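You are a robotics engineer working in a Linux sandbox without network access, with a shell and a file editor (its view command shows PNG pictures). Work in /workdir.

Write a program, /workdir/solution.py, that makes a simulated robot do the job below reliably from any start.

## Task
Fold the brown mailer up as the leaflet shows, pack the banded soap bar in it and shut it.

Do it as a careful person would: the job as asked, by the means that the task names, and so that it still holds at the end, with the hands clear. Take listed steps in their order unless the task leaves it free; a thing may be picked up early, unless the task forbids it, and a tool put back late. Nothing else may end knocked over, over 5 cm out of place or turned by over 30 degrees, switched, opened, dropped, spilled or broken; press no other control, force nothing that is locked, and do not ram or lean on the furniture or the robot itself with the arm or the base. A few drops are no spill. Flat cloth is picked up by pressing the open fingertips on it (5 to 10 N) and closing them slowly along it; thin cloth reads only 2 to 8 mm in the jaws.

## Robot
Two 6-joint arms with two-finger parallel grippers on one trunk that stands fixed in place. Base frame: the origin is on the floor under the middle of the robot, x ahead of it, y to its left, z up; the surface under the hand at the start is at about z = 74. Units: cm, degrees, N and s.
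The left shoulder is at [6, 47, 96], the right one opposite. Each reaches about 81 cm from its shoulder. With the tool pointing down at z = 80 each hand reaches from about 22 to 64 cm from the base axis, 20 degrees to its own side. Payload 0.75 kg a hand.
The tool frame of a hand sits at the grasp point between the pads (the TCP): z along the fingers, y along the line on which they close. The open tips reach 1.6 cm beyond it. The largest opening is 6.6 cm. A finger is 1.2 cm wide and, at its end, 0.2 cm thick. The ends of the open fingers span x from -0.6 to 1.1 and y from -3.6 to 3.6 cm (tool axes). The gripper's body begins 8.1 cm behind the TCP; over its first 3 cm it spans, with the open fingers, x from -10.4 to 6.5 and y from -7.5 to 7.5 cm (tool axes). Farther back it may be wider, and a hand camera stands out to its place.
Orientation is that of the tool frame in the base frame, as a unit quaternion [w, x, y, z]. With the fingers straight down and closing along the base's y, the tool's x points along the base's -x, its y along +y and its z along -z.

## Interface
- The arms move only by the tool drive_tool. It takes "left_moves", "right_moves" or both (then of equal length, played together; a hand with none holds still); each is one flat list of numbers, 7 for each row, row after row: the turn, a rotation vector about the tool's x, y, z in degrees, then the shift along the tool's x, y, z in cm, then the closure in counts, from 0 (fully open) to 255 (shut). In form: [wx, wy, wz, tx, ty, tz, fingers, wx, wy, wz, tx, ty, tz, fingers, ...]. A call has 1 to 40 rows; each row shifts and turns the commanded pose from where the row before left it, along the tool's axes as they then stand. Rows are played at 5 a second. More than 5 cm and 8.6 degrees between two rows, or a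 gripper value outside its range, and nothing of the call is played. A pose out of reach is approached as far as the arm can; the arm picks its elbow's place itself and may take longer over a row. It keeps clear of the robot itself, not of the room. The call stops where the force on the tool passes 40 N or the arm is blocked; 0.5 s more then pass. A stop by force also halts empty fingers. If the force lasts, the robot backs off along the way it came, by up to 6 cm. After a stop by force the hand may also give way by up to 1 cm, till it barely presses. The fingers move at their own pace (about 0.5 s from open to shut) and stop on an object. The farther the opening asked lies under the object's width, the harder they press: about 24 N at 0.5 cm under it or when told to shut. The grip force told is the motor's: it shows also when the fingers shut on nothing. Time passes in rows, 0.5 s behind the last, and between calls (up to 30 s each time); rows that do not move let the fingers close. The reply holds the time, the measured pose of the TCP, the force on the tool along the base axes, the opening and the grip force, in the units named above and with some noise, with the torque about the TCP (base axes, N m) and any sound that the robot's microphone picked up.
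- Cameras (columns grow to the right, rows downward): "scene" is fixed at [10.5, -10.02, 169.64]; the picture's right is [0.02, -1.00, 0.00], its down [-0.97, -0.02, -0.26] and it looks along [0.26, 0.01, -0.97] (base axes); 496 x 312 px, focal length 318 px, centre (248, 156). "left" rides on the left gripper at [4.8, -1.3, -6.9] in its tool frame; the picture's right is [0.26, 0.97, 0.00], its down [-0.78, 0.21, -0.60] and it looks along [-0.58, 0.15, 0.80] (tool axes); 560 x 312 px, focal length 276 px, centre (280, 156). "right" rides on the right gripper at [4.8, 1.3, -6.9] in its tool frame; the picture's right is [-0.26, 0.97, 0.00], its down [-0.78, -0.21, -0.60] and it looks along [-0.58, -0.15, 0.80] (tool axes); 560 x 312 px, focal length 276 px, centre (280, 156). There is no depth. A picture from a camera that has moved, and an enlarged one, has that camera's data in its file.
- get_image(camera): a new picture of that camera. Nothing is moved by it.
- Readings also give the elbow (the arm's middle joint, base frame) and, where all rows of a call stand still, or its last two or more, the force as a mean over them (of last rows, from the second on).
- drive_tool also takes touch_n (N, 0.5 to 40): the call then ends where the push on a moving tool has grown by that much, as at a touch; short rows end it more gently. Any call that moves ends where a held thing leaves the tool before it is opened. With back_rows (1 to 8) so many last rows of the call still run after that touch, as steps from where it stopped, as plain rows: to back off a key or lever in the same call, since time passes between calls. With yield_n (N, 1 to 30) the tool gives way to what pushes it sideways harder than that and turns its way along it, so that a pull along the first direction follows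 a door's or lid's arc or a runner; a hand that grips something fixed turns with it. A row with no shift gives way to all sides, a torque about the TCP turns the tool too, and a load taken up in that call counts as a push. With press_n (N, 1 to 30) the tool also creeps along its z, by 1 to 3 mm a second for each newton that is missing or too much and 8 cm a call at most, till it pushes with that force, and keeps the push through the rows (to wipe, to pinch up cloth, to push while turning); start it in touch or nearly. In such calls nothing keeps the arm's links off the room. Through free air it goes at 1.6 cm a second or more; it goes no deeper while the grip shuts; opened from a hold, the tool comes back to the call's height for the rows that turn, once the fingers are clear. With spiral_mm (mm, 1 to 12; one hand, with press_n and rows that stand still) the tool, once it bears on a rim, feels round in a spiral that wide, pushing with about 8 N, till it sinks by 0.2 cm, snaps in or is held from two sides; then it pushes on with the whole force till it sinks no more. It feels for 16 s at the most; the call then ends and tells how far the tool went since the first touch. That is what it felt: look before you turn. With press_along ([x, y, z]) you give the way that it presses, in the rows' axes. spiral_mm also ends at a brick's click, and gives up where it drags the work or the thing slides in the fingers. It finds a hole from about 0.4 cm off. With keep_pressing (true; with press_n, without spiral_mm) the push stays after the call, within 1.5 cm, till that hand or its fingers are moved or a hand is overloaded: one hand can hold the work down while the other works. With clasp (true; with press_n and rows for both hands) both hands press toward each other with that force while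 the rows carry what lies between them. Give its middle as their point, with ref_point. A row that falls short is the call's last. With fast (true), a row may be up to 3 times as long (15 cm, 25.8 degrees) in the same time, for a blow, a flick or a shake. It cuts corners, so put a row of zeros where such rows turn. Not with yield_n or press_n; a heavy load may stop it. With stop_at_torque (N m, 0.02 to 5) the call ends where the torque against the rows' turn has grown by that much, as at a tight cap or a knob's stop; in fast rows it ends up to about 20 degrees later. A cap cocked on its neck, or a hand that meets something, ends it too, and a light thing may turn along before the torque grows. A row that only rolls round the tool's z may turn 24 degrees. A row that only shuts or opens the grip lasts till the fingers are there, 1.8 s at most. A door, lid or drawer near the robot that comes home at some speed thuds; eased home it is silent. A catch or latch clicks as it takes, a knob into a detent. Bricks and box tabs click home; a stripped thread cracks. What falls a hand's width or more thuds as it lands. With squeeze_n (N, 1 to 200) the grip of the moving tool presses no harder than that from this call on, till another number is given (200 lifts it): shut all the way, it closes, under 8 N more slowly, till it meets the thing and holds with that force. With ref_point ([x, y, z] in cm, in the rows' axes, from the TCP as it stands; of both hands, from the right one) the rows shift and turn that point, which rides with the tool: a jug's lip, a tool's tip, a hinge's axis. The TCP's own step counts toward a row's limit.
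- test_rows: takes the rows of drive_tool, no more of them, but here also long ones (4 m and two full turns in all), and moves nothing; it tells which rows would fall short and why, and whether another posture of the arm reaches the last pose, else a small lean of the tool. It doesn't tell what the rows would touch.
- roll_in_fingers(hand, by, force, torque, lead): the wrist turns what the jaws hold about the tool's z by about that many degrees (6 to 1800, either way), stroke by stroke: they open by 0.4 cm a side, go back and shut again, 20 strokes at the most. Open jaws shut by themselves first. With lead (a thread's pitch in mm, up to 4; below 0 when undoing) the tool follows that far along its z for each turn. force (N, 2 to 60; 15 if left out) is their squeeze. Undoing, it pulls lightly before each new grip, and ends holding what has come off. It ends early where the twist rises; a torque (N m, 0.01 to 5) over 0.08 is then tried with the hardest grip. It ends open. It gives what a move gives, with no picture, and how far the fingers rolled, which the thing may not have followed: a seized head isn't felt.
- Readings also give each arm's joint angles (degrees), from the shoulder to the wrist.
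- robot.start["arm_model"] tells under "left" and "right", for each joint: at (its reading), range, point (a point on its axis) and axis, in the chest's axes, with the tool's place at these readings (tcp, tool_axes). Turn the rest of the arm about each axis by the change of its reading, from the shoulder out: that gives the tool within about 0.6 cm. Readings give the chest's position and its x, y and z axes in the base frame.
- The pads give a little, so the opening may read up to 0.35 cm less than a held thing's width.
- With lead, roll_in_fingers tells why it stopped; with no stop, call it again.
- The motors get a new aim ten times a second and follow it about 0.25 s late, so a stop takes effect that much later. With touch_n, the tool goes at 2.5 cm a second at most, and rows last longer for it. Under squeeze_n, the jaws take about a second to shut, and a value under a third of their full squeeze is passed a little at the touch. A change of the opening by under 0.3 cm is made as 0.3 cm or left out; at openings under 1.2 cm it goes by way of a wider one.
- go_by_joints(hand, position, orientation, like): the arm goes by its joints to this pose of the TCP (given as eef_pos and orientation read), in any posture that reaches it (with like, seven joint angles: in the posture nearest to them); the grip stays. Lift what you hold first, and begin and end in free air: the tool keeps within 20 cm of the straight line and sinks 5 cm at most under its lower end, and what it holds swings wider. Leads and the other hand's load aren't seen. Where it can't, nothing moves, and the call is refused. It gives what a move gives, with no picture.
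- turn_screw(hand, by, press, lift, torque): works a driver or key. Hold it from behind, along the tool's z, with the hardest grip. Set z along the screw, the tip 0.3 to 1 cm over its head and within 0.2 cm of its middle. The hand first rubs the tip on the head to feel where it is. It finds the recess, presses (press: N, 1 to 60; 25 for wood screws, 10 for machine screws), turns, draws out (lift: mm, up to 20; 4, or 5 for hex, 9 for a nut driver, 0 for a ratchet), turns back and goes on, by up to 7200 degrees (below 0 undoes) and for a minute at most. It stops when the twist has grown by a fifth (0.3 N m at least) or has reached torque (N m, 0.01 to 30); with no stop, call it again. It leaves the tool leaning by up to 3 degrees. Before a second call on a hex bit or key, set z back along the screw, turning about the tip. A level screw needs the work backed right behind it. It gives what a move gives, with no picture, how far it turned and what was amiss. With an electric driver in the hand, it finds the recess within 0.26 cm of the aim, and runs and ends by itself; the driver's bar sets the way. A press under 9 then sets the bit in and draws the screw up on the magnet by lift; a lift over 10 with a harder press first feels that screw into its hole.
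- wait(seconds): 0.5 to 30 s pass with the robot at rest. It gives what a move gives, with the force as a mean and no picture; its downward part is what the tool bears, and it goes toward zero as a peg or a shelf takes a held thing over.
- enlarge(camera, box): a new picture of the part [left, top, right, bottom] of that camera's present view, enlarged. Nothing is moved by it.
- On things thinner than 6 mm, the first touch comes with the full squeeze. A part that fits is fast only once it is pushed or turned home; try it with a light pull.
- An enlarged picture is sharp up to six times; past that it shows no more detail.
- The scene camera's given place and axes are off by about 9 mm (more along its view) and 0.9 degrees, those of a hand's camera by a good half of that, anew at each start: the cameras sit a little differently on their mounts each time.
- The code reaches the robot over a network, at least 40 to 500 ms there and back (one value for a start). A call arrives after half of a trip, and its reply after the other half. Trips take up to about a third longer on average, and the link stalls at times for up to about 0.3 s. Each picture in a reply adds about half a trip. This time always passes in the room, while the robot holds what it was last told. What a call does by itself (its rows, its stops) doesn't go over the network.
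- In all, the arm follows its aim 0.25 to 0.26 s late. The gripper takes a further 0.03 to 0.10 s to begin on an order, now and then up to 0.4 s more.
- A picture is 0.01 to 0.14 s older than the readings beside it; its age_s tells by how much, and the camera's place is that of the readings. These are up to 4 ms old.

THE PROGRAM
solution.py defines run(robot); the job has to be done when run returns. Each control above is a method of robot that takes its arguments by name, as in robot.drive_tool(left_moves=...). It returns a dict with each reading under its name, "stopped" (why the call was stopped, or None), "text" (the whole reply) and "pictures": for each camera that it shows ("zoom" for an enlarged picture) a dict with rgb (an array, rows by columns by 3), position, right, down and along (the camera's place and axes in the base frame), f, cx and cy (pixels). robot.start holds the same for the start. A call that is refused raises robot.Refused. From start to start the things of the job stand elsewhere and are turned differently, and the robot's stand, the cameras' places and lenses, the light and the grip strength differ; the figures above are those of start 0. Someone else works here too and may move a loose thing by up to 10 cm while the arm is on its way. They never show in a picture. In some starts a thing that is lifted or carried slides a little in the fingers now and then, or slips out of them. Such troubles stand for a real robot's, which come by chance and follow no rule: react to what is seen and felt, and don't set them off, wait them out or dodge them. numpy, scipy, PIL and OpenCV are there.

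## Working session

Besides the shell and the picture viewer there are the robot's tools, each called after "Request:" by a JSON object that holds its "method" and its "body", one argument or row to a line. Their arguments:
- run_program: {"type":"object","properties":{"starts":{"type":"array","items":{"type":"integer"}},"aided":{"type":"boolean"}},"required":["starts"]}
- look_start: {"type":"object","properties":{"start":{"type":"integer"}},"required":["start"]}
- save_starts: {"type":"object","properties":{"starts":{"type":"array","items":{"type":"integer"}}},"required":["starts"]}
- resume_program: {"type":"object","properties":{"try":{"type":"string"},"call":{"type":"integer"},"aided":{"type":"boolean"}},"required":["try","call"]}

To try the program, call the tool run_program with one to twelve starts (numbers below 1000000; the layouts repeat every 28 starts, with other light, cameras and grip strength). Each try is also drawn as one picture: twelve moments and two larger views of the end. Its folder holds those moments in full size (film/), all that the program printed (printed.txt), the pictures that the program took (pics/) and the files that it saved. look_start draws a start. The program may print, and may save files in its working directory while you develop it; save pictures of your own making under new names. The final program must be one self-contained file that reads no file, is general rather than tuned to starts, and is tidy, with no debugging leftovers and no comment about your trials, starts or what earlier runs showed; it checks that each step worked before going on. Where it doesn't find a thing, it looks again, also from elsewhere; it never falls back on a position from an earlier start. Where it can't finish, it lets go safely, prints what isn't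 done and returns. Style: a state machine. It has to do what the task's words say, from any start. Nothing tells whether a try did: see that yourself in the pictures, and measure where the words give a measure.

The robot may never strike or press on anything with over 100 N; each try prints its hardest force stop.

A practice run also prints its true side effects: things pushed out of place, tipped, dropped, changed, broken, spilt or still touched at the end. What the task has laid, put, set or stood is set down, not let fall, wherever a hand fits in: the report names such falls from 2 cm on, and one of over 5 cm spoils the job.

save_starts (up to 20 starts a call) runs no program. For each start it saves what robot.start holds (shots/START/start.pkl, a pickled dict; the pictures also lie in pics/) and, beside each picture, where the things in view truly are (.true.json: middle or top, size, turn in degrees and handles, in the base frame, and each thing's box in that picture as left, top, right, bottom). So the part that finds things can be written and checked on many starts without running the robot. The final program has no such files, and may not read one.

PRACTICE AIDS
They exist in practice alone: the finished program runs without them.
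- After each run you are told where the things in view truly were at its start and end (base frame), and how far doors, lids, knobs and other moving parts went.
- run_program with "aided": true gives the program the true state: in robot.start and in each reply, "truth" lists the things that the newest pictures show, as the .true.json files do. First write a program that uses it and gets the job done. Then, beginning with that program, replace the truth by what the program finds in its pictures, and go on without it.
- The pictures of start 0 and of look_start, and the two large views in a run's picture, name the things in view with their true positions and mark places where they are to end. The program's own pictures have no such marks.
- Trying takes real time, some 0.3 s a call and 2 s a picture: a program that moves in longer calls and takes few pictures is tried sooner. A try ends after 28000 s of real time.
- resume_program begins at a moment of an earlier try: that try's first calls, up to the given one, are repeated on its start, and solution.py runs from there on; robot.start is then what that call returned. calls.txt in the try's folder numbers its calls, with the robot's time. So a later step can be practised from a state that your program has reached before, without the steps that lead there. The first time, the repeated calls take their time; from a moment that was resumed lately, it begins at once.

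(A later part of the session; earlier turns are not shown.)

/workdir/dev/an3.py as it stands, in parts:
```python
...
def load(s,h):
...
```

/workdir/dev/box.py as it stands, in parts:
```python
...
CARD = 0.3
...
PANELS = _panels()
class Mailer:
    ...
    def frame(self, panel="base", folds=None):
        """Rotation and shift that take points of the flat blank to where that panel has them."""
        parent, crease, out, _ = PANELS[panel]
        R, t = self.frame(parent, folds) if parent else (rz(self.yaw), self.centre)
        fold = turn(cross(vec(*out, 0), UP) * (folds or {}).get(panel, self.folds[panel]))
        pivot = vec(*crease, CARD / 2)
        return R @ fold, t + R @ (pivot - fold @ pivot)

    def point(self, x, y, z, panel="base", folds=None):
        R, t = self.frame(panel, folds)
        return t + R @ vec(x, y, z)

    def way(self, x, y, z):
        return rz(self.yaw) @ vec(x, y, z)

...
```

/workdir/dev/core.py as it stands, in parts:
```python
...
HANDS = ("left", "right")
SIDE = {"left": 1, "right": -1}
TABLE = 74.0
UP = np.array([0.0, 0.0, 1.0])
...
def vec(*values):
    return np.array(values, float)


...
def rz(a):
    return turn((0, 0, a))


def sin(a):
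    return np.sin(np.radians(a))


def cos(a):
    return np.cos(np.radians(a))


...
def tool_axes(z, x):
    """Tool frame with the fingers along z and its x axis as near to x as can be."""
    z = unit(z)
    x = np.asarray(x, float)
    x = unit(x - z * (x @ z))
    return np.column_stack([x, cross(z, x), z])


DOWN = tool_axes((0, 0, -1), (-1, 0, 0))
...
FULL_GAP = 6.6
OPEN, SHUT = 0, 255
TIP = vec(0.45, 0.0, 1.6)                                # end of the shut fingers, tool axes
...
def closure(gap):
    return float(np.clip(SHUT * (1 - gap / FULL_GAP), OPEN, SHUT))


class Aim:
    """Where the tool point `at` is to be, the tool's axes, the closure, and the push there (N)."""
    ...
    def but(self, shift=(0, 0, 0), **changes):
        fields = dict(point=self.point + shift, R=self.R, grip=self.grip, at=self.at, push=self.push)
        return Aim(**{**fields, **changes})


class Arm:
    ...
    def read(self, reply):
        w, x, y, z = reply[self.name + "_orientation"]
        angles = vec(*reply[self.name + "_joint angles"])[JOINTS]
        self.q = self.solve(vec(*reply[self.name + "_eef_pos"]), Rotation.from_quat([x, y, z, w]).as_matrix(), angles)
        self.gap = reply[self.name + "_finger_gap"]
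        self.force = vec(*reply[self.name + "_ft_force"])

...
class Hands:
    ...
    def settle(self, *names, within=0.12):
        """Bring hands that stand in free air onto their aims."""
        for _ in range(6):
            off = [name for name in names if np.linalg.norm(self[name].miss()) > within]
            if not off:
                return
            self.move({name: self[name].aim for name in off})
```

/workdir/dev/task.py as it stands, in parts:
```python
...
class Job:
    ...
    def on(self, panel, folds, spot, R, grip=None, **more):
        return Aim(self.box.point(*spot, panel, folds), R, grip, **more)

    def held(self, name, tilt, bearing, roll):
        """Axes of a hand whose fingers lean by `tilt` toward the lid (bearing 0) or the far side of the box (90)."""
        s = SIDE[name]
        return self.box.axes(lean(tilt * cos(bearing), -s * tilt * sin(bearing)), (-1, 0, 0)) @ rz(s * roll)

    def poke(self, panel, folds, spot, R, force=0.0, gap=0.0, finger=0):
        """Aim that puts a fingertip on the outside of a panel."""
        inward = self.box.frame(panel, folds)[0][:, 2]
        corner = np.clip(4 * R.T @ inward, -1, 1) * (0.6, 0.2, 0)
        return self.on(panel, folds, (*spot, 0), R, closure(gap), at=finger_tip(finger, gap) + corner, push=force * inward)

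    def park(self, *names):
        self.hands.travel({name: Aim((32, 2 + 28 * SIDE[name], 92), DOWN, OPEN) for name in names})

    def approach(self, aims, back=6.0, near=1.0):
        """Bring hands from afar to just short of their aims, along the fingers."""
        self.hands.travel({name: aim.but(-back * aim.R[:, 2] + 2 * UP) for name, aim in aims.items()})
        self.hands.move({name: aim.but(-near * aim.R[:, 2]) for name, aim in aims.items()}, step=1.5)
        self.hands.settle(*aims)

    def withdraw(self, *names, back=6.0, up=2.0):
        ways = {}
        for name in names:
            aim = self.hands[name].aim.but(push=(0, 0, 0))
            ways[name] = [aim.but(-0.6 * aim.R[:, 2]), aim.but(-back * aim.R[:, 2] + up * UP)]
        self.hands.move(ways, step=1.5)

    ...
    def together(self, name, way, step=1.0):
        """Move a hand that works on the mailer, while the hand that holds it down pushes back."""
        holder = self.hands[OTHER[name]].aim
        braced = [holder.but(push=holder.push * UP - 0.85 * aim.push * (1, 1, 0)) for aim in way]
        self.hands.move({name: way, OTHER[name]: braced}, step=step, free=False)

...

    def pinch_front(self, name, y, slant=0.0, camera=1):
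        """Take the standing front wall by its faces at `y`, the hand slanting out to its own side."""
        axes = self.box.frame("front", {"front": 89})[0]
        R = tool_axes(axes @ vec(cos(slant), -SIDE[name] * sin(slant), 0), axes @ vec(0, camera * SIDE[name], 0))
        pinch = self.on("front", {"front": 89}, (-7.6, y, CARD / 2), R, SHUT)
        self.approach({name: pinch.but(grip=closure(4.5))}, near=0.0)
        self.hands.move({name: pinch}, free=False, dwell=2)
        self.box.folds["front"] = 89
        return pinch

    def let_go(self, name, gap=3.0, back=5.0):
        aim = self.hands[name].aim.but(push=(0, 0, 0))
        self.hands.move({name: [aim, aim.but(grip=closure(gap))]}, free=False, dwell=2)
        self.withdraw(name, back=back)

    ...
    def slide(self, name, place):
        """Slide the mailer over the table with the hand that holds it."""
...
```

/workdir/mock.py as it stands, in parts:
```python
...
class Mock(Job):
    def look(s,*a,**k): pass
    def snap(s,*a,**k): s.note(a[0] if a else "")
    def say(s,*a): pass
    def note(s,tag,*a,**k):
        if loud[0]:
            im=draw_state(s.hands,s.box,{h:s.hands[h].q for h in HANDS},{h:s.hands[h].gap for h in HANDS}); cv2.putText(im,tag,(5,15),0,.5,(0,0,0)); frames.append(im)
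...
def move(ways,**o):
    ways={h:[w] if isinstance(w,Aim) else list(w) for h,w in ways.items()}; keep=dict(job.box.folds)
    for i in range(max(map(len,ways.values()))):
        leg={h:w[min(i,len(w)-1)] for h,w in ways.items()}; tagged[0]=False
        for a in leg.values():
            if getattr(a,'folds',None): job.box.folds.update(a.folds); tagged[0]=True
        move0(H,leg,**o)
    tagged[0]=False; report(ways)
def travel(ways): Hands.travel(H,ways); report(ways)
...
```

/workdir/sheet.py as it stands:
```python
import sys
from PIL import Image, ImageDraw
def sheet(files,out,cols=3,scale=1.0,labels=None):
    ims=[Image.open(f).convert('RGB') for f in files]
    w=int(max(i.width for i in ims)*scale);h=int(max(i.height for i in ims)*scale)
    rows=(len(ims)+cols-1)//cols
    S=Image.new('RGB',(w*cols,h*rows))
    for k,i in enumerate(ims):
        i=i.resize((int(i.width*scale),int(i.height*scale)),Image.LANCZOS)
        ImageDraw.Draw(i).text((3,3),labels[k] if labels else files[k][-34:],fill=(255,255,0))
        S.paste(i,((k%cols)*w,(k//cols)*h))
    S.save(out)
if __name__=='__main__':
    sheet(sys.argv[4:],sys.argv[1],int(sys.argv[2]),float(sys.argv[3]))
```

```bash
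cd /workdir; cat dev/dbg.py; cat mk.py; cat mock.py; cat dev/coll.py; cat dev/scan.py; cat dev/exp.py; cat last.sh; ls runs/002* runs/003* runs/004* runs/005* runs/00[2-5]*/pics | head -80
```

```text
# ---------------------------------------------------------------- development aids
import pickle, time, base64, zlib
from PIL import Image
np.set_printoptions(precision=2,suppress=True,linewidth=200)
NAMES={'front wall':'front','back wall':'back','lid':'lid','tuck flap':'tuck'}
for _s in HANDS: NAMES.update({f'{_s} outer wall':f'{_s} outer',f'{_s} wall top':f'{_s} top',f'{_s} inner wall':f'{_s} inner',f'{_s} lid wing':f'{_s} wing',f'{_s} front ear':f'{_s} front ear',f'{_s} back ear':f'{_s} back ear'})
def short(k): return k if ' ' not in k else k[0].upper()+''.join(w[0] for w in k.split()[1:])
CAL5={'left':([-1.32,-0.05,-0.6,3.87,-1.38,1.66],[-0.96,0.24,-0.08]),'right':([-0.21,-0.04,-0.06,0.91,-3.68,0.61],[-1.23,-0.22,0.02])}
CAL={(32.4,-4.2):CAL5,(36.9,-3.6):{'left': ([0.36, 0.24, -0.52, -1.71, -0.95, -0.83], [-0.58, -0.14, -0.16]), 'right': ([-0.48, -0.28, -0.04, 3.28, 2.95, 0.21], [1.32, -0.46, -0.15])},
(34.1,-1.8):{'left': ([-0.86, 0.08, -0.58, 2.73, -0.24, -0.91], [-0.36, 0.3, 0.07]), 'right': ([0.04, -0.47, 0.67, 1.09, -0.25, -0.07], [0.53, -0.18, 0.14])}}
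_take0=Hands._take
def _take(h,reply):
    _take0(h,reply); x={k:v for k,v in reply.items() if not k.startswith(('left','right','chest','text','truth','pictures','clock')) and v}
    x2=[l for l in reply['text'].split('\n') if not l.startswith(('left','right','chest','clock')) and l.strip()]
    if x or x2: print('   !!',reply['clock'],x,x2,file=OUT,flush=True)
Hands._take=_take
OUT=open('out.txt','w')
class Dev(Job):
    """the job run on the truth"""
    def __init__(s,robot,state=None):
        s.n=0; s.sc=None; s.things={}; s.out=OUT
        if state:
            s.robot=robot; d=pickle.loads(zlib.decompress(base64.b64decode(state)))
            s.hands=Hands.__new__(Hands); s.hands.robot=robot; s.hands.arms={}; s.hands.heard=[]
            for h,v in d['arms'].items():
                a=Arm.__new__(Arm); a.__dict__.update(v); a.aim=Aim(**v['aim']); s.hands.arms[h]=a
            s.box=Mailer(0,0,0); s.box.__dict__.update(d['box']); s.__dict__.update(d['job'])
            return
        Job.__init__(s,robot); s.box=Mailer(0,0,0); s.take(robot.start)
        for h,(o,sh) in CAL[tuple(s.box.centre[:2])].items():
            a=s.hands[h]; a.offsets=np.array(o); a.shift=np.array(sh); a.aim=Aim(*a.pose(),OPEN,at=(0,0,0))
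    def say(s,*a): print(*a,file=s.out,flush=True)
    def save(s,tag):
        arms={h:{**a.__dict__,'aim':{k:getattr(a.aim,k) for k in('point','R','grip','at','push')}} for h,a in s.hands.arms.items()}
        job={k:v for k,v in s.__dict__.items() if k not in('robot','hands','box','out')}
        s.hands._take(s.robot.wait(seconds=0.5))
        open(f'state_{tag}.txt','w').write(f"{s.hands.reply['clock']} "+base64.b64encode(zlib.compress(pickle.dumps(dict(arms=arms,box=s.box.__dict__,job=job)))).decode())
    def take(s,r):
        fresh={}; names=[]
        for t in r.get('truth',[]):
            s.things[t['name']]=t; k=NAMES.get(t['name'][13:]); names.append(k or t['name'])
            if k: fresh[k]=t['now']
        s.box.folds.update(fresh); s.tilt=-1
        if 'brown mailer' in names:
            t=s.things['brown mailer']; s.box.folds['base']=0; s.box.centre=vec(*t['centre'][:2],TABLE); s.box.yaw=s.box.yaw+(t['yaw']+90-s.box.yaw+90)%180-90; s.tilt=(t['tilt'],t['centre'][2])
        return fresh
    def snap(s,tag='',P=(3,0,4),half=15,cam=None,take=True,quiet=False,full=False):
        s.n+=1
        if cam: r=s.robot.get_image(camera=cam); p=r['pictures'][cam]
        else:
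            if s.sc is None: s.sc={k:v for k,v in s.robot.get_image(camera='scene')['pictures']['scene'].items() if k!='rgb'}
            c=s.sc; q=s.box.point(*P)-c['position']; d=q@c['along']; u=c['cx']+c['f']*(q@c['right'])/d; v=c['cy']+c['f']*(q@c['down'])/d; h=half*c['f']/d
            r=s.robot.enlarge(camera='scene',box=[int(round(b)) for b in(max(0,u-h*1.59),max(0,v-h),min(496,u+h*1.59),min(312,v+h))]); p=r['pictures']['zoom']
        if quiet: s.take(r); return
        Image.fromarray(p['rgb']).save(f'v_{s.n:03d}_{tag}.png')
        keep=(s.box.centre.copy(),s.box.yaw,dict(s.box.folds)); fresh=s.take(r)
        s.say(f'[{s.n}]',tag,'M',s.box.centre[:2],round(s.box.yaw,1),s.tilt,' '.join(f'{short(k)}={v:.0f}' for k,v in sorted((s.box.folds if full else fresh).items()) if abs(v)>1.5))
        if not take: s.box.centre,s.box.yaw=keep[:2]; s.box.folds.update(keep[2])
    def look(s,*a,**k):
        s.snap('look',half=15)
    def note(s,tag,*names,cam=True):
        for n in names:
            a=s.hands[n]; s.say('  ',tag,n[0],'miss',a.miss(),'F',np.round(a.force),'gap',a.gap)
        s.snap(tag,cam=names[0] if cam is True and names else cam or None,take=False)
def run(robot):
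    job=Dev(robot,STATE)
    if not STATE: job.park(*HANDS); job.look()
    for name in STAGES:
        getattr(job,'s_'+name)(); job.save(name)
#!/usr/bin/env python3
"""mk.py stage,stage [run:after_stage]  -> solution.py"""
import sys,os,glob,py_compile
os.chdir('/workdir'); state=None
if len(sys.argv)>2:
    r,st=sys.argv[2].split(':'); d=glob.glob(f'runs/{r}*')[0]; clock,state=open(f'{d}/state_{st}.txt').read().split()
    c=min((abs(float(l.split()[1])-float(clock)),int(l.split()[0])) for l in open(f'{d}/calls.txt') if l.split()[3]=='wait')
    print('resume',d,'call',c)
src=''.join(open(f'dev/{f}.py').read() for f in('core','box','task','exp','dbg'))
open('solution.py','w').write(src+f'STAGES={sys.argv[1].split(",")!r}\nSTATE={state!r}\n'); py_compile.compile('solution.py')
#!/usr/bin/env python3
"""mock.py stages [first stage to report] [dx dy dyaw]: reach and clearances without the simulator"""
import sys,pickle,inspect
exec(''.join(open(f'/workdir/dev/{f}.py').read() for f in('core','box','task','exp','coll')))
np.set_printoptions(precision=0,suppress=True,linewidth=200)
stages=sys.argv[1].split(','); first=sys.argv[2] if len(sys.argv)>2 else stages[0]; off=[float(v) for v in sys.argv[3:6]] or [0,0,0]
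STRICT=bool(__import__('os').environ.get('STRICT'))
class Rob:
    wait=lambda s,**k:None
    start=pickle.load(open('/workdir/shots/5/start.pkl','rb'))
frames=[]; loud=[False]; touched=[]
class Mock(Job):
    def look(s,*a,**k): pass
    def snap(s,*a,**k): s.note(a[0] if a else "")
    def say(s,*a): pass
    def note(s,tag,*a,**k):
        if loud[0]:
            im=draw_state(s.hands,s.box,{h:s.hands[h].q for h in HANDS},{h:s.hands[h].gap for h in HANDS}); cv2.putText(im,tag,(5,15),0,.5,(0,0,0)); frames.append(im)
    def on(s,panel,folds,*a,**k):
        r=Job.on(s,panel,folds,*a,**k); r.folds=folds; touched.clear(); touched.append(panel); return r
job=Mock(Rob()); H=job.hands; job.box=Mailer(32.4,-4.2,5)
move0=Hands.move
def follow(rows,last,free,dwell,**o):
    worst={}; q5=[]; n=len(next(iter(rows.values())))
    for i in range(n):
        for h,tr in rows.items(): a=H[h]; a.q=a.goal=tr[i][0]; a.gap=FULL_GAP*(1-tr[i][3]/255); q5.append(a.q)
        if loud[0] and (i%2==0 or i==n-1) and (not tagged[0] or i==n-1):
            for k,v in clearances(H,job.box,{h:H[h].q for h in HANDS},{h:H[h].gap for h in HANDS},list(rows),getattr(job,'extra',{})).items(): worst[k]=min(worst.get(k,9),v)
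    for h in rows: H[h].aim=last[h]
    acc[0]+=n; acc[1]+=q5
    for k,v in worst.items(): acc[2][k]=min(acc[2].get(k,9),v)
H._follow=follow; H.reply={'text':''}; tagged=[False]; acc=[0,[],{}]
def report(names):
    q=np.array(acc[1]); bad={k:v for k,v in acc[2].items() if not('finger' in k and (k.split('/')[1] in touched or v==0 or v<1e-3) and '/r.' not in k and not STRICT) and v<(0.25 if 'finger' in k and '/r.' not in k else 1.2)}
    warn=' '.join(f'q{j+1}={q[:,j].min():.0f}..{q[:,j].max():.0f}' for j,(lo,hi) in {1:(-50,64),2:(28,160),3:(-160,160),4:(14,120),5:(-165,165)}.items() if q[:,j].min()<lo or q[:,j].max()>hi)
    if loud[0] and (bad or warn):
        st=[f for f in inspect.stack()[2:] if f.function not in('<module>',)]
        print(' ','<'.join(f'{f.function}:{f.lineno-L0}' for f in st[:2]),''.join(n[0] for n in names),warn,' '.join(f'{k}={v:.1f}' for k,v in sorted(bad.items(),key=lambda t:t[1])[:7]))
    acc[1]=[]; acc[2]={}
L0=sum(open(f'/workdir/dev/{f}.py').read().count('\n') for f in('core','box'))
def move(ways,**o):
    ways={h:[w] if isinstance(w,Aim) else list(w) for h,w in ways.items()}; keep=dict(job.box.folds)
    for i in range(max(map(len,ways.values()))):
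        leg={h:w[min(i,len(w)-1)] for h,w in ways.items()}; tagged[0]=False
        for a in leg.values():
            if getattr(a,'folds',None): job.box.folds.update(a.folds); tagged[0]=True
        move0(H,leg,**o)
    tagged[0]=False; report(ways)
def travel(ways): Hands.travel(H,ways); report(ways)
H.move=move; H.travel=travel
job.extra={'soap':_box((25,52),(-38,-20.5),(74,77))}
job.park(*HANDS)
AFTER={'front':{'front':80},'back':{'back':80,'lid':0},'raise':{'left outer':50,'left top':0,'left inner':0},'latch':{'left outer':90,'left top':90,'left inner':90},'earsl':{'left front ear':85,'left back ear':85},'earsr':{'right front ear':85,'right back ear':85}}
for name in stages:
    loud[0]|=name==first
    if loud[0]: print(name)
    n=acc[0]
    try: getattr(job,'s_'+name)()
    except Trouble as e:
        import traceback; print('TROUBLE',e,[f'{f.name}:{f.lineno-L0}' for f in traceback.extract_tb(e.__traceback__) if f.lineno>L0]); break
    job.box.folds.update(AFTER.get(name,{}))
    if name=='drag': job.box.centre+=[off[0],off[1],0]; job.box.yaw+=off[2]
print('rows',acc[0])
if frames:
    frames=frames[:8]; frames+=[frames[0]*0+255]*(len(frames)%2); cv2.imwrite('/tmp/m.png',np.vstack([np.hstack(frames[i:i+2]) for i in range(0,len(frames),2)]))

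# ---- clearance checks (development)
from scipy.spatial import ConvexHull
import itertools
def _box(x,y,z): return np.array(list(itertools.product(x,y,z)),float)
def hand_parts(name,gap):
    g=gap/2; P={}
    for s in (1,-1):
        P[f'finger{s:+d}']=np.vstack([_box((-.15,1.05),(s*g,s*(g+.2)),(1.6,)),_box((-3.7,2.5),(s*(g+.4),s*(g+2.9)),(-5.3,)),_box((-3,1.5),(s*(g+.4),s*(g+2.6)),(-7.8,))])
    P['rail']=_box((-3,2.5),(-7.5,7.5),(-7.8,-10.6)); P['motor']=_box((-4.4,3.2),(-3.5,3.5),(-9,-21))
    P['dummy']=_box((-11,-4),(-2.4,2.4),(-8.3,-13.3)); c=-1.3*SIDE[name]; P['cam']=_box((2.5,6.5),(c-1.4,c+1.4),(-6.5,-9.7))
    return P
from scipy.optimize import nnls
def hull_dist(A,B):
    D=(A[:,None]-B[None]).reshape(-1,3); lam,_=nnls(np.vstack([D.T,np.full(len(D),1e3)]),np.array([0,0,0,1e3]))
    return float(np.linalg.norm(lam@D/lam.sum()))
def arm_world(arm,q,gap):
    p,R=arm.pose(q); W={k:v@R.T+p for k,v in hand_parts(arm.name,gap).items()}
    _,_,ax,pt=arm.chain(q+arm.offsets); wr=p-20*R[:,2]; el=pt[2]+arm.shift
    u=unit(wr-el); a=ax[2]; b=cross(u,a); W['forearm']=np.array([c+i*2.8*a+j*2.8*b for c in (el,wr+2*u) for i in(1,-1) for j in (1,-1)])
    return W
ROOM={'beam':_box((-10,17),(-70,70),(76,83.3)),'table':_box((19,80),(-80,23),(70,74)),'leaflet':np.array([(x,y,z) for y in(-20,18) for x,z in((62,74),(72,99),(82,74))],float),
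      'wood':_box((18,62),(24,80),(70,75.1)),'guests':_box((25.5,46),(-40,-34.3),(74,79.4))}
def box_world(m):
    return {k:np.array([m.point(x,y,z,k) for x,y in PANELS[k][3] for z in (0,CARD)]) for k in PANELS}
def clearances(H,m,qs,gaps,moving,extra={}):
    W={h:arm_world(H[h],qs[h],gaps[h]) for h in HANDS}; B=box_world(m) if m else {}; out={}
    def test(key,A,C):
        if (A.min(0)-C.max(0)).max()>2.5 or (C.min(0)-A.max(0)).max()>2.5: return
        out[key]=min(out.get(key,9),hull_dist(A,C))
    for h in moving:
        for k,A in W[h].items():
            for n,C in {**ROOM,**extra}.items():
                if n=='table':
                    if not k.startswith('finger'): out[f'{h[0]}.{k}/table']=A[:,2].min()-TABLE
                else: test(f'{h[0]}.{k}/{n}',A,C)
            for n,C in B.items():
                if C[:,2].max()>TABLE+0.5: test(f'{h[0]}.{k}/{n}',A,C)
    for k,A in W['left'].items():
        for n,C in W['right'].items(): test(f'l.{k}/r.{n}',A,C)
    return out
def draw_state(H,m,qs,gaps,extra={},size=420):
    objs=[(v,(150,150,150)) for k,v in ROOM.items() if k!='table']+[(v,(60,200,60)) for v in extra.values()]+[(v,(60,120,190)) for v in box_world(m).values()]
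    for h,c in (('left',(200,60,40)),('right',(40,40,200))): objs+=[(v,c) for v in arm_world(H[h],qs[h],gaps[h]).values()]
    ims=[]; c0=m.centre+[3,0,10]; sc=size/64
    for u,v in (((0,-1,0),(-1,0,0)),((0,-1,0),(0,0,-1)),((1,0,0),(0,0,-1))):
        im=np.full((size,size,3),255,np.uint8); Mx=np.array([u,v],float).T
        if v[2]: cv2.line(im,(0,int(size/2+10*sc)),(size,int(size/2+10*sc)),(0,0,0),1)
        for A,c in objs: cv2.polylines(im,[cv2.convexHull(((A-c0)@Mx*sc+size/2).astype(np.int32))],True,c,1,cv2.LINE_AA)
        ims.append(im if not v[2] else im[int(size*.2):int(size*.7)])
    return np.hstack([ims[0],np.vstack(ims[1:])[:size]])
import pickle,itertools,sys
exec(''.join(open(f'/workdir/dev/{f}.py').read() for f in('core','box','task','coll')))
np.set_printoptions(precision=0,suppress=True,linewidth=200)
class Rob:
    start=pickle.load(open('/workdir/shots/5/start.pkl','rb'))
job=Job(Rob()); H=job.hands; job.box=b=Mailer(*PLACE)
def qs_of(name,aim):
    q=H[name].readings_for(aim.tcp,aim.R)
    if not(14<q[4]<122 and abs(q[5])<165 and abs(q[3])<160 and q[2]>26): raise Trouble('posture')
    return q
def worst(aims,folds={},extra={},skip=()):
    b.folds=dict.fromkeys(PANELS,0.); b.folds.update(folds)
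    q={h:qs_of(h,a) for h,a in aims.items()}
    for h in HANDS:
        if h not in q: q[h]=H[h].readings_for(vec(32,2+28*SIDE[h],92),DOWN)
    c=clearances(H,b,q,{h:FULL_GAP*(1-aims[h].grip/255) if h in aims else 6.6 for h in HANDS},list(aims),extra)
    c={k:v for k,v in c.items() if not any(x in k for x in skip)}
    k=min(c,key=c.get); return c[k],k
def hand(name,ln,az,roll):
    """fingers lean `ln` from straight down toward azimuth `az` (0 = at the lid, 90 = at the box's middle from the hand's own side); roll 0 = camera toward the robot"""
    s=SIDE[name]; z=lean(ln*cos(az),-s*ln*sin(az))
    return b.axes(z,(-1,0,0))@rz(s*roll)
def tipface(R,n,gap=0):
    m=R.T@n; return TIP+vec(0.6*np.sign(m[0])*min(1,abs(m[0])*4),(gap/2+0.2)*np.sign(m[1])*min(1,abs(m[1])*4),0)

def s_creep(self):
    box, hands = self.box, self.hands
    box.folds.update(front=80)
    self.hold("left", Aim(box.point(3.9, 1.0, CARD), box.axes(lean(-20, -28), (-0.5, -0.87, 0)), SHUT), 20)
    R = self.held("right", 15, 60, -90)
    at = lambda a, f=0: self.poke("front", {"front": a}, (-9.4, -4.5), R, f)
    self.approach({"right": at(55)})
    for top, f, dwell in ((152, 14, 3),):
        self.together("right", [at(a, 4) for a in np.linspace(85, 135, 4)] + [at(top, f)], step=1.2)
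        self.robot.wait(seconds=dwell)
        self.note(f"top{top}", "right", cam=False)
        self.together("right", [at(a) for a in np.linspace(130, 60, 4)], step=2.5)
        self.note("free", cam=False)
Job.s_creep = s_creep
#!/bin/bash
cd /workdir; r=$(ls -d runs/* | tail -1); cat $r/out.txt; rm -f /tmp/s.png; python3 sheet.py /tmp/s.png ${1:-3} ${2:-0.9} $r/v_*.png 2>/dev/null
runs/002_start1:
pics

runs/002_start1/pics:
000_left.json
000_left.png
000_right.json
000_right.png
000_scene.json
000_scene.png

runs/003_start1:
calls.txt
film
film.png
pics
printed.txt
solution.py
z_a.png
z_b.png
z_c.png
z_d.png
z_e.png
z_m.png
z_m1.png
z_m2.png
z_m3.png

runs/003_start1/pics:
000_left.json
000_left.png
000_right.json
000_right.png
000_scene.json
000_scene.png
001_zoom.json
001_zoom.png
002_zoom.json
002_zoom.png
003_zoom.json
003_zoom.png
004_zoom.json
004_zoom.png
005_zoom.json
005_zoom.png
006_zoom.json
006_zoom.png
007_zoom.json
007_zoom.png
008_zoom.json
008_zoom.png
009_zoom.json
009_zoom.png

runs/004_start0:
calls.txt
film
film.png
pics
printed.txt
solution.py

runs/004_start0/pics:
000_left.json
000_left.png
000_right.json
000_right.png
000_scene.json
000_scene.png
006_scene.json
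006_scene.png
026_zoom.json
026_zoom.png
027_zoom.json
027_zoom.png
028_zoom.json
028_zoom.png
029_zoom.json
029_zoom.png
030_zoom.json
```

```bash
cd /workdir; python3 sheet.py /tmp/s.png 2 1.0 runs/003_start1/z_a.png runs/003_start1/z_b.png runs/003_start1/z_c.png runs/003_start1/z_d.png runs/003_start1/z_e.png runs/003_start1/z_m.png; python3 -c "
from PIL import Image; print(Image.open('/tmp/s.png').size)"
```

```text
(992, 936)
```

View /tmp/s.png

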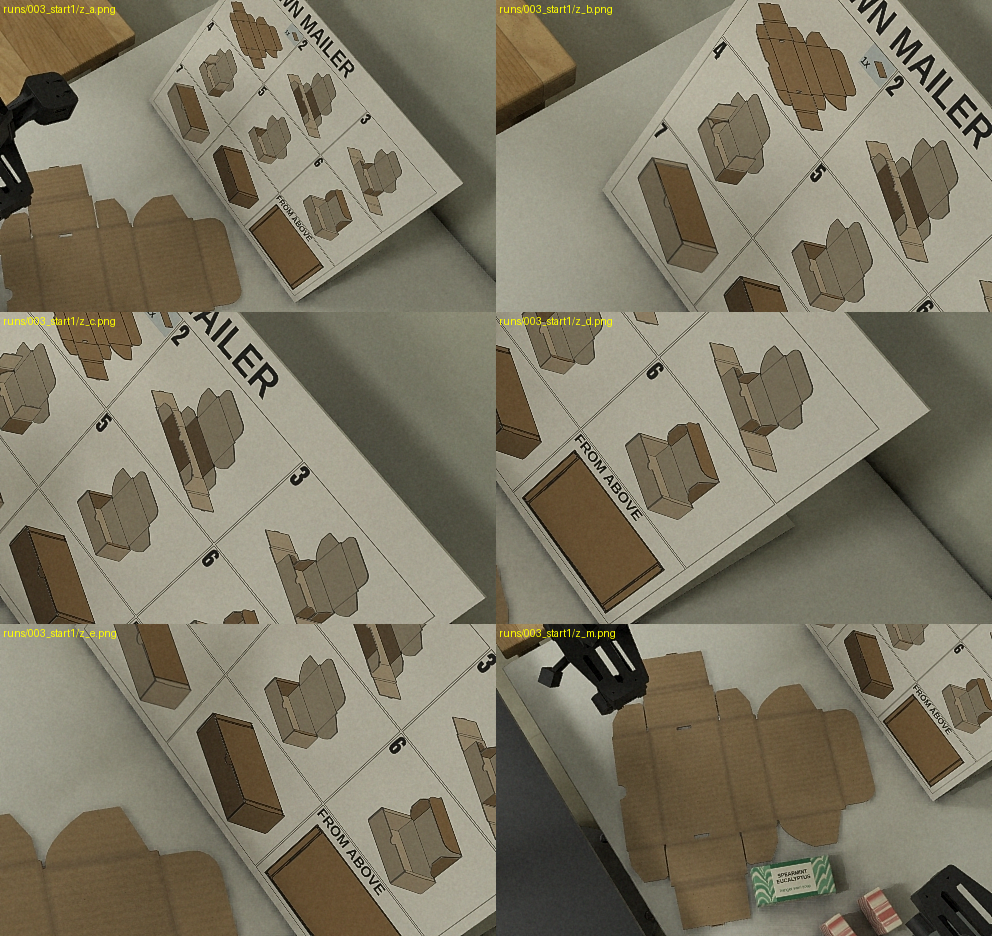

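```bash
cd /workdir; python3 - <<'E'
import json,glob
for f in sorted(glob.glob('shots/5/pics/*scene*.true.json'))[:1]:
    d=json.load(open(f))
    for t in (d if isinstance(d,list) else d['things']):
        if 'mailer' not in t['name']: print(t)
E
cat >> dev/task.py <<'E'


class Job(Job):
    def s_open(self):
        box, hands = self.box, self.hands
        box.folds.update({"front": 89, "back": 89, "left outer": 90, "right outer": 90, "left top": 82, "right top": 82, "left inner": 98, "right inner": 98})
        pinch = self.pinch_front("left", 3.0, 26, -1)
        hands.move({"left": pinch.but(push=(0, 0, -14))}, free=False)
        self.open_lid("right")
        self.let_go("left", back=8)
        self.park(*HANDS)
        self.look()

    def open_lid(self, name, peak=-68):
        """Push the lid back, so that it stays out of the way."""
        box, hands, s = self.box, self.hands, SIDE[name]

        def aim(angle, force=0.0):
            R = self.held(name, *(np.interp(-angle, (0, 60), ends) for ends in ((52, 35), (35, 45))), 0)
            folds = {"lid": angle, "tuck": 0}
            normal = box.frame("lid", folds)[0][:, 2]
            corner = np.clip(-4 * R.T @ normal, -1, 1) * (0.6, 0.2, 0)
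            return self.on("lid", folds, (19.6, 3.5 * s, CARD), R, SHUT, at=TIP + corner, push=-force * normal)
        before = aim(20)
        hands.travel({name: before.but(-8 * before.R[:, 2])})
        hands.move({name: before})
        self.together(name, [aim(a, 1.5) for a in np.linspace(0, peak, 7)], step=1.2)
        self.robot.wait(seconds=3)
        self.note("opened", name, cam=False)
        self.together(name, [aim(a) for a in np.linspace(peak + 10, -15, 4)], step=2.5)
        box.folds["lid"] = -35
        self.withdraw(name)

    def s_soap(self):
        box, hands = self.box, self.hands
        centre, yaw = self.soap()
        R = rz(yaw + 90) @ DOWN
        self.say("soap", centre, yaw)
        self.fetch(centre, yaw)

    def fetch(self, centre, yaw):
        box, hands = self.box, self.hands
        take = Aim((*centre[:2], TABLE + 1.1), rz(yaw) @ DOWN, OPEN)
        hands.travel({"right": take.but(9 * UP)})
        hands.move({"right": take.but(3 * UP)})
        hands.settle("right")
        hands.move({"right": take}, step=1.0)
        self.note("around", "right")
        hands.move({"right": take.but(grip=SHUT)}, free=False, dwell=6, squeeze_n=14)
        hands.move({"right": take.but(11 * UP, grip=SHUT)}, step=1.5, free=False)
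        self.note("lifted", "right")
        put = Aim(box.point(0, 0, CARD + 1.1), rz(box.yaw + SOAP_TURN) @ DOWN, SHUT)
        hands.travel({"right": put.but(8.5 * UP)})
        hands.move({"right": put.but(6.5 * UP)}, step=1.0)
        hands.settle("right")
        self.note("over", "right")
        hands.move({"right": put.but(0.5 * UP)}, step=0.8)
        hands.move({"right": put.but(push=(0, 0, -4))}, step=0.3, free=False)
        self.note("down", "right", cam=False)
        hands.move({"right": put.but(grip=closure(5.7))}, free=False, dwell=3, squeeze_n=200)
        hands.move({"right": put.but(13 * UP, grip=closure(5.7))}, step=1.0)
        self.park(*HANDS)
        self.look()


SOAP_TURN = 90
E
cat >> dev/exp.py <<'E'


def soap(self):
    t = [t for k, t in getattr(self, "things", {}).items() if "banded" in k]
    return (vec(*t[0]["centre"]), (t[0]["yaw"] + 90) % 180 - 90) if t else (vec(40, -28, 75.5), 10.0)
Job.soap = soap
E
sed -i "s/^AFTER={/AFTER={'sider':{},/" mock.py; ./mock.py drag,front,back,press,earsl,earsr,sidel,sider,open,soap open
```

```text
{'name': 'banded soap bar', 'centre': [46.8, -27.5, 75.5], 'size': [10.5, 5.1, 3.0], 'yaw': 14.0, 'tilt': 0, 'foot_top_z': [74.0, 77.0], 'box': [292, 105, 318, 142]}
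{'name': 'guest soap', 'centre': [44.8, -37.0, 76.7], 'size': [5.4, 2.4, 5.4], 'yaw': -93.0, 'tilt': 0, 'foot_top_z': [74.0, 79.4], 'box': [326, 121, 349, 134]}
{'name': 'guest soap', 'centre': [38.8, -37.0, 76.7], 'size': [5.4, 2.4, 5.4], 'yaw': -88.0, 'tilt': 0, 'foot_top_z': [74.0, 79.4], 'box': [328, 141, 351, 153]}
{'name': 'guest soap', 'centre': [32.8, -37.0, 76.7], 'size': [5.4, 2.4, 5.4], 'yaw': -92.0, 'tilt': 0, 'foot_top_z': [74.0, 79.4], 'box': [329, 161, 353, 172]}
open
  together:97<open_lid:424 rl  r.finger+1/tuck=0.2
  withdraw:58<let_go:178 l  l.finger-1/left top=0.2 l.finger-1/left inner=0.2
soap
  fetch:455<s_soap:436 r  r.rail/lid=1.0
  fetch:457<s_soap:436 r  r.rail/lid=1.0
rows 1544
```

```bash
cd /workdir; ./mk.py open,soap 063:sider
```

```text
resume runs/063_start5 call (0.0, 270)
```

Request:
{"method": "resume_program", "body": {
  "try": "runs/063_start5",
  "call": 270,
  "aided": true
}}

```text
start 5: the program crashed; ended at 702 s after 46 calls; force stops 0; side effects: order box front is still touched; order box right side is still touched; order box right dust is still touched; picture: runs/064_start5/film.png
truly, at the start (base frame, cm): brown mailer middle [32.4, -4.2, 74.1], turned -85.0 degrees; banded soap bar middle [46.8, -27.5, 75.5], turned 14.0 degrees; brown mailer inside top [32.8, -4.1, 74.3], turned -85.0 degrees; brown mailer left outer wall middle [31.4, 7.4, 74.1], turned to -0.0 degrees (shut 90.0, open 0.0); brown mailer left wall top middle [31.1, 10.5, 74.1], turned to -0.0 degrees (shut 90.0, open 0.0); brown mailer left back ear middle [39.2, 7.2, 74.1], turned to 0.0 degrees (shut 90.0, open 0.0); brown mailer left inner wall middle [30.8, 13.5, 74.1], turned to -0.0 degrees (shut 90.0,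 open 0.0); brown mailer left front ear middle [23.7, 5.9, 74.1], turned to -0.0 degrees (shut 90.0, open 0.0); guest soap middle [44.8, -37.0, 76.7], turned -93.0 degrees; brown mailer back wall middle [40.3, -3.5, 74.1], turned to -0.0 degrees (shut 90.0, open 0.0); guest soap middle [38.8, -37.0, 76.7], turned -88.0 degrees; brown mailer left lid wing middle [47.2, 6.8, 74.1], turned to 0.0 degrees (shut 90.0, open 0.0); brown mailer front wall middle [24.5, -4.8, 74.1], turned to 0.0 degrees (shut 90.0, open 0.0); guest soap middle [32.8, -37.0, 76.7], turned -92.0 degrees; brown mailer lid middle [48.0, -2.8, 74.1], turned to -0.0 degrees (shut 90.0, open 0.0); brown mailer right inner wall middle [33.9, -21.8, 74.1], turned to -0.0 degrees (shut 90.0, open 0.0)
truly, at the end (base frame, cm): brown mailer middle [24.1, 15.7, 75.0], turned -95.0 degrees; banded soap bar middle [37.4, 1.7, 75.5], turned 79.0 degrees; brown mailer inside top [24.4, 15.7, 75.2], turned -95.0 degrees; brown mailer right lid wing middle [31.6, 5.4, 78.6], turned to -18.7 degrees (shut 90.0, open 0.0); brown mailer tuck flap middle [39.4, 14.2, 76.0], turned to 1.0 degrees (shut 90.0, open 0.0); brown mailer lid middle [32.8, 14.9, 79.0], turned to -124.3 degrees (shut 90.0, open 0.0); brown mailer right outer wall middle [22.8, 7.0, 77.9], turned to 89.6 degrees (shut 90.0, open 0.0); brown mailer left lid wing middle [33.7, 24.6, 78.8], turned to 0.0 degrees (shut 90.0, open 0.0); brown mailer back wall middle [28.7, 15.3, 78.4], turned to 91.4 degrees (shut 90.0, open 0.0); brown mailer right wall top middle [22.5, 7.4, 80.7], turned to 81.1 degrees (shut 90.0, open 0.0); brown mailer left wall top middle [24.1, 24.3, 80.3], turned to 79.4 degrees (shut 90.0, open 0.0); brown mailer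 left back ear middle [27.3, 24.0, 77.7], turned to 89.5 degrees (shut 90.0, open 0.0); brown mailer left outer wall middle [24.5, 24.6, 77.6], turned to 89.6 degrees (shut 90.0, open 0.0); brown mailer left inner wall middle [24.4, 23.9, 77.8], turned to 99.7 degrees (shut 90.0, open 0.0); brown mailer front wall middle [18.7, 16.2, 77.0], turned to 91.0 degrees (shut 90.0, open 0.0); mailer leaflet middle [76.2, -5.2, 87.3], turned -89.0 degrees
truly, parts that move: brown mailer left outer wall turns from 90 (shut) to 0 (open) degrees: -0 at the start, -0 to 90.5 on the way, 89.6 at the end; brown mailer left wall top turns from 90 (shut) to 0 (open) degrees: -0 at the start, -0 to 83.2 on the way, 79.4 at the end; brown mailer left back ear turns from 90 (shut) to 0 (open) degrees: 0 at the start, 0 to 90.1 on the way, 89.5 at the end; brown mailer left inner wall turns from 90 (shut) to 0 (open) degrees: -0 at the start, -0 to 110.1 on the way, 99.7 at the end; brown mailer left front ear turns from 90 (shut) to 0 (open) degrees: -0 at the start, -0 to 90.1 on the way, 89.5 at the end; brown mailer back wall turns from 90 (shut) to 0 (open) degrees: -0 at the start, -0 to 92.7 on the way, 91.4 at the end; brown mailer left lid wing turns from 90 (shut) to 0 (open) degrees: 0 at the start, 0 to 0 on the way, 0 at the end; brown mailer front wall turns from 90 (shut) to 0 (open) degrees: 0 at the start, 0 to 91 on the way, 91 at the end
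Traceback (most recent call last):
  File "solution.py", line 968, in run
    getattr(job,'s_'+name)(); job.save(name)
    ~~~~~~~~~~~~~~~~~~~~~~^^
  File "solution.py", line 850, in s_soap
    self.fetch(centre, yaw)
    ~~~~~~~~~~^^^^^^^^^^^^^
  File "solution.py", line 872, in fetch
    hands.move({"right": put.but(13 * UP, grip=closure(5.7))}, step=1.0)
    ~~~~~~~~~~^^^^^^^^^^^^^^^^^^^^^^^^^^^^^^^^^^^^^^^^^^^^^^^^^^^^^^^^^^
  File "solution.py", line 322, in move
    self._follow(*self._trace(ways, step), free, dwell, **options)
                  ~~~~~~~~~~~^^^^^^^^^^^^
  File "solution.py", line 255, in _trace
    q[name] = self[name].readings_for(begin + (b.point - begin) * f - R @ b.at, R, q[name])
              ~~~~~~~~~~~~~~~~~~~~~~~^^^^^^^^^^^^^^^^^^^^^^^^^^^^^^^^^^^^^^^^^^^^^^^^^^^^^^
  File "solution.py", line 207, in readings_for
    raise Trouble(f"the {self.name} hand does not reach {np.round(p, 1)}")
<run_path>.Trouble: the right hand does not reach [36.2  3.1 89. ]
```

```bash
cd /workdir; ./last.sh 3 0.8
```

```text
   opened r miss [-0.33  0.61  0.17] F [-6. -4.  1.] gap 0.0
[33] opened M [36.1  2.8] -9.0 (0, 74.1) back=86 front=89 Lbe=89 Lfe=89 Li=100 Lo=90 Lt=80 lid=-61 Rbe=89 Rfe=89 Ri=98
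[34] look M [36.1  2.7] -9.0 (0, 74.1) Lfe=89 Li=100 Lo=90 Lt=80 Rbe=89 Ro=90 Rt=81
soap [ 46.8 -27.5  75.5] 14.0
   around r miss [-0.11 -0.22 -0.02] F [-7. -4. -1.] gap 6.61
[35] around M [36.1  2.7] -9.0 (0, 74.1) Lfe=89 Li=100 Lo=90 Lt=80 Rbe=89 Ri=98 Ro=90 Rt=81
   lifted r miss [-0.03  0.    0.03] F [ 7.  3. -2.] gap 5.04
[36] lifted M [36.1  2.7] -9.0 (0, 74.1) Lbe=89 Lfe=89 Li=100 Lo=90 Lt=80 Rbe=89 Ro=90 Rt=81
   over r miss [ 2.17 -1.14 -0.09] F [  4. -11.   5.] gap 5.01
[37] over M [24.3 15.1] -13.0 (1, 74.3) back=91 Lbe=90 Li=100 Lo=90 Lt=79 lid=-49 Rbe=90 Ri=98 Ro=90 Rt=81
   down r miss [ 1.24 -1.26 -0.43] F [ 6. -9.  3.] gap 5.01
[38] down M [24.1 15.7] -6.0 (8, 75.0) back=91 Lbe=90 Li=100 Lo=90 Lt=79 lid=-124 Rbe=90 Ri=98 Ro=90 Rt=81 Rw=-19
```

View /tmp/s.png

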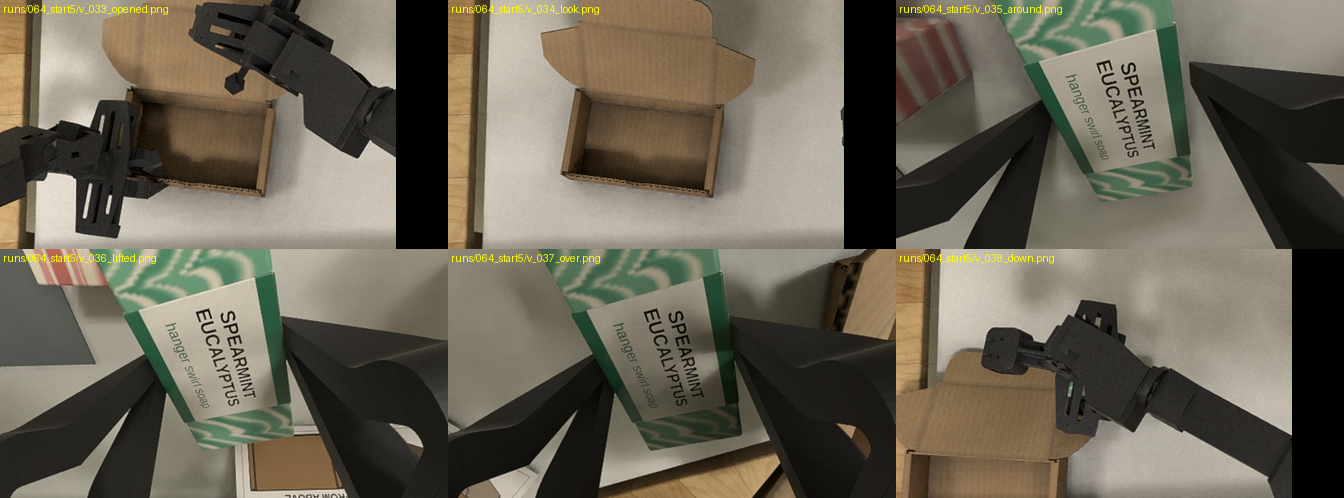

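```bash
cd /workdir; python3 - <<'E'
s=open('dev/task.py').read()
s=s.replace('''        hands.move({"left": pinch.but(push=(0, 0, -14))}, free=False)
        self.open_lid("right")''','''        self.slide("left", (35.0, -2.0, 0))
        hands.move({"left": hands["left"].aim.but(push=(0, 0, -14))}, free=False)
        self.open_lid("right")''')
s=s.replace('''        hands.travel({"right": put.but(8.5 * UP)})
        hands.move({"right": put.but(6.5 * UP)}, step=1.0)''','''        hands.travel({"right": put.but(box.way(-1, -22, 8.5))})
        hands.move({"right": [put.but(box.way(-1, -5, 7.5)), put.but(6.0 * UP)]}, step=1.5)''')
s=s.replace('put.but(13 * UP, grip=closure(5.7))}, step=1.0)','[put.but(6.5 * UP, grip=closure(5.7)), put.but(box.way(-1, -22, 9), grip=closure(5.7))]}, step=1.5)')
s=s.replace('''SOAP_TURN = 90
''','''    def lid_axes(self, z, x, folds=None):
        axes = self.box.frame("lid", folds)[0]
        return tool_axes(axes @ z, axes @ x)

    def twist_tuck(self, name, peak=135, slant=60, camera=1):
        """Take the tuck flap by its faces and turn it about its crease."""
        box, hands, s = self.box, self.hands, SIDE[name]

        def aim(angle, grip=SHUT):
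            folds = {"tuck": angle}
            axes = box.frame("tuck", folds)[0]
            R = tool_axes(axes @ vec(-cos(slant), -s * sin(slant), 0), axes @ vec(camera, 0, 0))
            return self.on("tuck", folds, (23.0, 3.8 * s, CARD / 2), R, grip)
        around = aim(0, closure(5.0))
        self.approach({name: around}, near=0.0)
        hands.move({name: aim(0)}, free=False, dwell=2)
        self.note("tuck pinched", name, cam=False)
        self.together(name, [aim(a) for a in np.linspace(0, peak, 12)], step=1.2)
        self.robot.wait(seconds=3)
        self.note("twisted", name, cam=False)
        box.folds["tuck"] = rest = 0.6 * (peak - 10)
        self.together(name, [aim(a) for a in np.linspace(peak, rest, 5)], step=2.0)
        self.let_go(name, back=7)

    def crimp(self, name, panel, spot, R, begin, least, force):
        """Push a flap of the lid over with one finger, then squeeze it onto the lid."""
        box, hands = self.box, self.hands
        normal = box.frame("lid")[0][:, 2]
        finger = int(np.sign(R[:, 1] @ normal))
        _, crease, out, _ = PANELS[panel]
        arm = (vec(*spot) - crease) @ vec(*out)

        def aim(angle, load=0.0):
            gap = arm * sin(max(angle, 90)) + np.interp(angle, (100, 125), (1.6, 0.5))
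            return self.poke(panel, {panel: angle}, spot, R, load * force * (0.2 + angle / 150), min(gap, FULL_GAP), finger)
        before = aim(begin - 25)
        self.approach({name: before}, near=0.0)
        self.together(name, [aim(a, 1) for a in np.linspace(begin, 130, 10)], step=0.8)
        self.note("poked", name, cam=False)
        middle = self.on("lid", {panel: 170}, (*(vec(*spot) - 2 * arm * vec(*out)), least / 2), R, closure(least))
        self.together(name, [aim(150, 0.5), middle], step=0.8)
        self.robot.wait(seconds=3)
        self.note("crimped", name, cam=False)
        self.together(name, [aim(a) for a in np.linspace(150, 85, 5)], step=1.2)
        box.folds[panel] = 95
        self.withdraw(name)

    def brace(self, name):
        pinch = self.pinch_front(name, 3.0 * SIDE[name], 26, -1)
        self.hands.move({name: pinch.but(push=(0, 0, -14))}, free=False)

    def s_tuck(self):
        self.box.folds.update(TRAY, lid=LID)
        self.brace("left")
        self.twist_tuck("right")
        self.snap("twist free", cam="right", take=False)
        self.crimp("right", "tuck", (24.1, -2.0), self.lid_axes(vec(-cos(45), sin(45), 0), vec(1, 0, 0)), 70, 0.0, 6.0)
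        self.snap("tuck free", cam="right", take=False)

    def wing(self, name):
        s = SIDE[name]
        self.crimp(name, f"{name} wing", (15.4, 11.1 * s), self.lid_axes(vec(-sin(25), -s * cos(25), 0), vec(1, 0, 0)), 0, 1.2, 3.5)
        self.snap("wing free", cam=name, take=False)

    def s_wingr(self):
        self.wing("right")
        self.let_go("left", back=8)
        self.park(*HANDS)
        self.look()

    def s_wingl(self):
        self.brace("right")
        self.wing("left")
        self.let_go("right", back=8)
        self.park(*HANDS)
        self.look()


SOAP_TURN = 90
LID = -33
TRAY = {"front": 89, "back": 89, "left outer": 90, "right outer": 90, "left top": 82, "right top": 82, "left inner": 98, "right inner": 98}
''')
s=s.replace('(-7.6, y, CARD / 2), R, SHUT)\n        self.approach({name: pinch.but(grip=closure(4.5))}','(-7.6 - high, y, CARD / 2), R, SHUT)\n        self.approach({name: pinch.but(grip=closure(4.5 - high))}').replace('slant=0.0, camera=1):\n        """Take the standing','slant=0.0, camera=1, high=0.0):\n        """Take the standing').replace('3.0 * SIDE[name], 26, -1)','3.0 * SIDE[name], 26, -1, 0.8)')
open('dev/task.py','w').write(s)
E
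sed -i 's/vec(40, -28, 75.5), 10.0/vec(47, -27, 75.5), 14.0/' dev/exp.py
./mock.py drag,front,back,press,earsl,earsr,sidel,sider,open,soap,tuck,wingr,wingl open
```

```text
open
  open_lid:424<s_open:407 r q6=158..168 
  together:97<open_lid:425 rl q5=12..25 q6=48..166 r.finger+1/tuck=0.2
  together:97<open_lid:428 rl q5=12..25 
  withdraw:58<open_lid:430 r q5=13..17 
  withdraw:58<let_go:178 l  l.finger-1/left top=0.2 l.finger-1/left inner=0.2
soap
  fetch:456<s_soap:437 r  r.rail/lid=1.0
  fetch:458<s_soap:437 r  r.rail/lid=1.0
tuck
  together:97<twist_tuck:481 rl  r.finger-1/lid=0.2
  together:97<twist_tuck:485 rl  r.finger-1/lid=0.2
  together:97<crimp:501 rl  r.finger+1/lid=0.1
  together:97<crimp:504 rl  r.finger+1/right wing=0.2
  together:97<crimp:507 rl  r.finger+1/lid=0.0
wingr
  approach:49<crimp:500 r  r.dummy/guests=1.2
  approach:50<crimp:500 r  r.dummy/soap=0.0 r.dummy/guests=0.9 r.dummy/table=1.1
  together:97<crimp:501 rl  r.dummy/soap=0.0 r.finger+1/lid=0.1
  together:97<crimp:504 rl  r.dummy/soap=0.3
  together:97<crimp:507 rl  r.finger+1/lid=0.0 r.dummy/soap=0.1
  withdraw:58<crimp:509 r  r.dummy/soap=0.3
wingl
  approach:50<crimp:500 l  l.dummy/wood=0.6 l.dummy/table=1.1
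  together:97<crimp:501 lr  l.finger-1/lid=0.1 l.dummy/wood=0.8
  together:97<crimp:507 lr  l.finger-1/lid=0.0
rows 1917
```

```bash
cd /workdir; sed -i 's/for ends in ((52, 35), (35, 45)))/for ends in ((55, 45), (5, 5)))/; s/vec(-sin(25), -s \* cos(25), 0), vec(1, 0, 0))/vec(-sin(25), -s * cos(25), 0), vec(-1, 0, 0))/' dev/task.py; ./mock.py drag,front,back,press,earsl,earsr,sidel,sider,open,soap,tuck,wingr,wingl open;  ./mk.py open,soap,tuck,wingr,wingl 063:sider
```

```text
open
  open_lid:424<s_open:407 r  r.finger+1/tuck=0.1 r.finger-1/tuck=0.2
  together:97<open_lid:425 rl  r.finger-1/tuck=0.2 r.finger+1/tuck=0.2
  together:97<open_lid:428 rl  r.finger-1/tuck=0.2 r.finger+1/tuck=0.2
  withdraw:58<let_go:178 l  l.finger-1/left top=0.2 l.finger-1/left inner=0.2
soap
  fetch:456<s_soap:437 r  r.rail/lid=1.0
  fetch:458<s_soap:437 r  r.rail/lid=1.0
tuck
  together:97<twist_tuck:481 rl  r.finger-1/lid=0.2
  together:97<twist_tuck:485 rl  r.finger-1/lid=0.2
  together:97<crimp:501 rl  r.finger+1/lid=0.1
  together:97<crimp:504 rl  r.finger+1/right wing=0.2
  together:97<crimp:507 rl  r.finger+1/lid=0.0
wingr
  together:97<crimp:501 rl  r.finger-1/lid=0.1
  together:97<crimp:504 rl  r.finger+1/tuck=0.1
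  together:97<crimp:507 rl  r.finger-1/lid=0.0
wingl
  together:97<crimp:501 lr  l.finger+1/lid=0.1
  together:97<crimp:504 lr  l.finger-1/tuck=0.1
  together:97<crimp:507 lr  l.finger+1/lid=0.0
rows 1932
resume runs/063_start5 call (0.0, 270)
```

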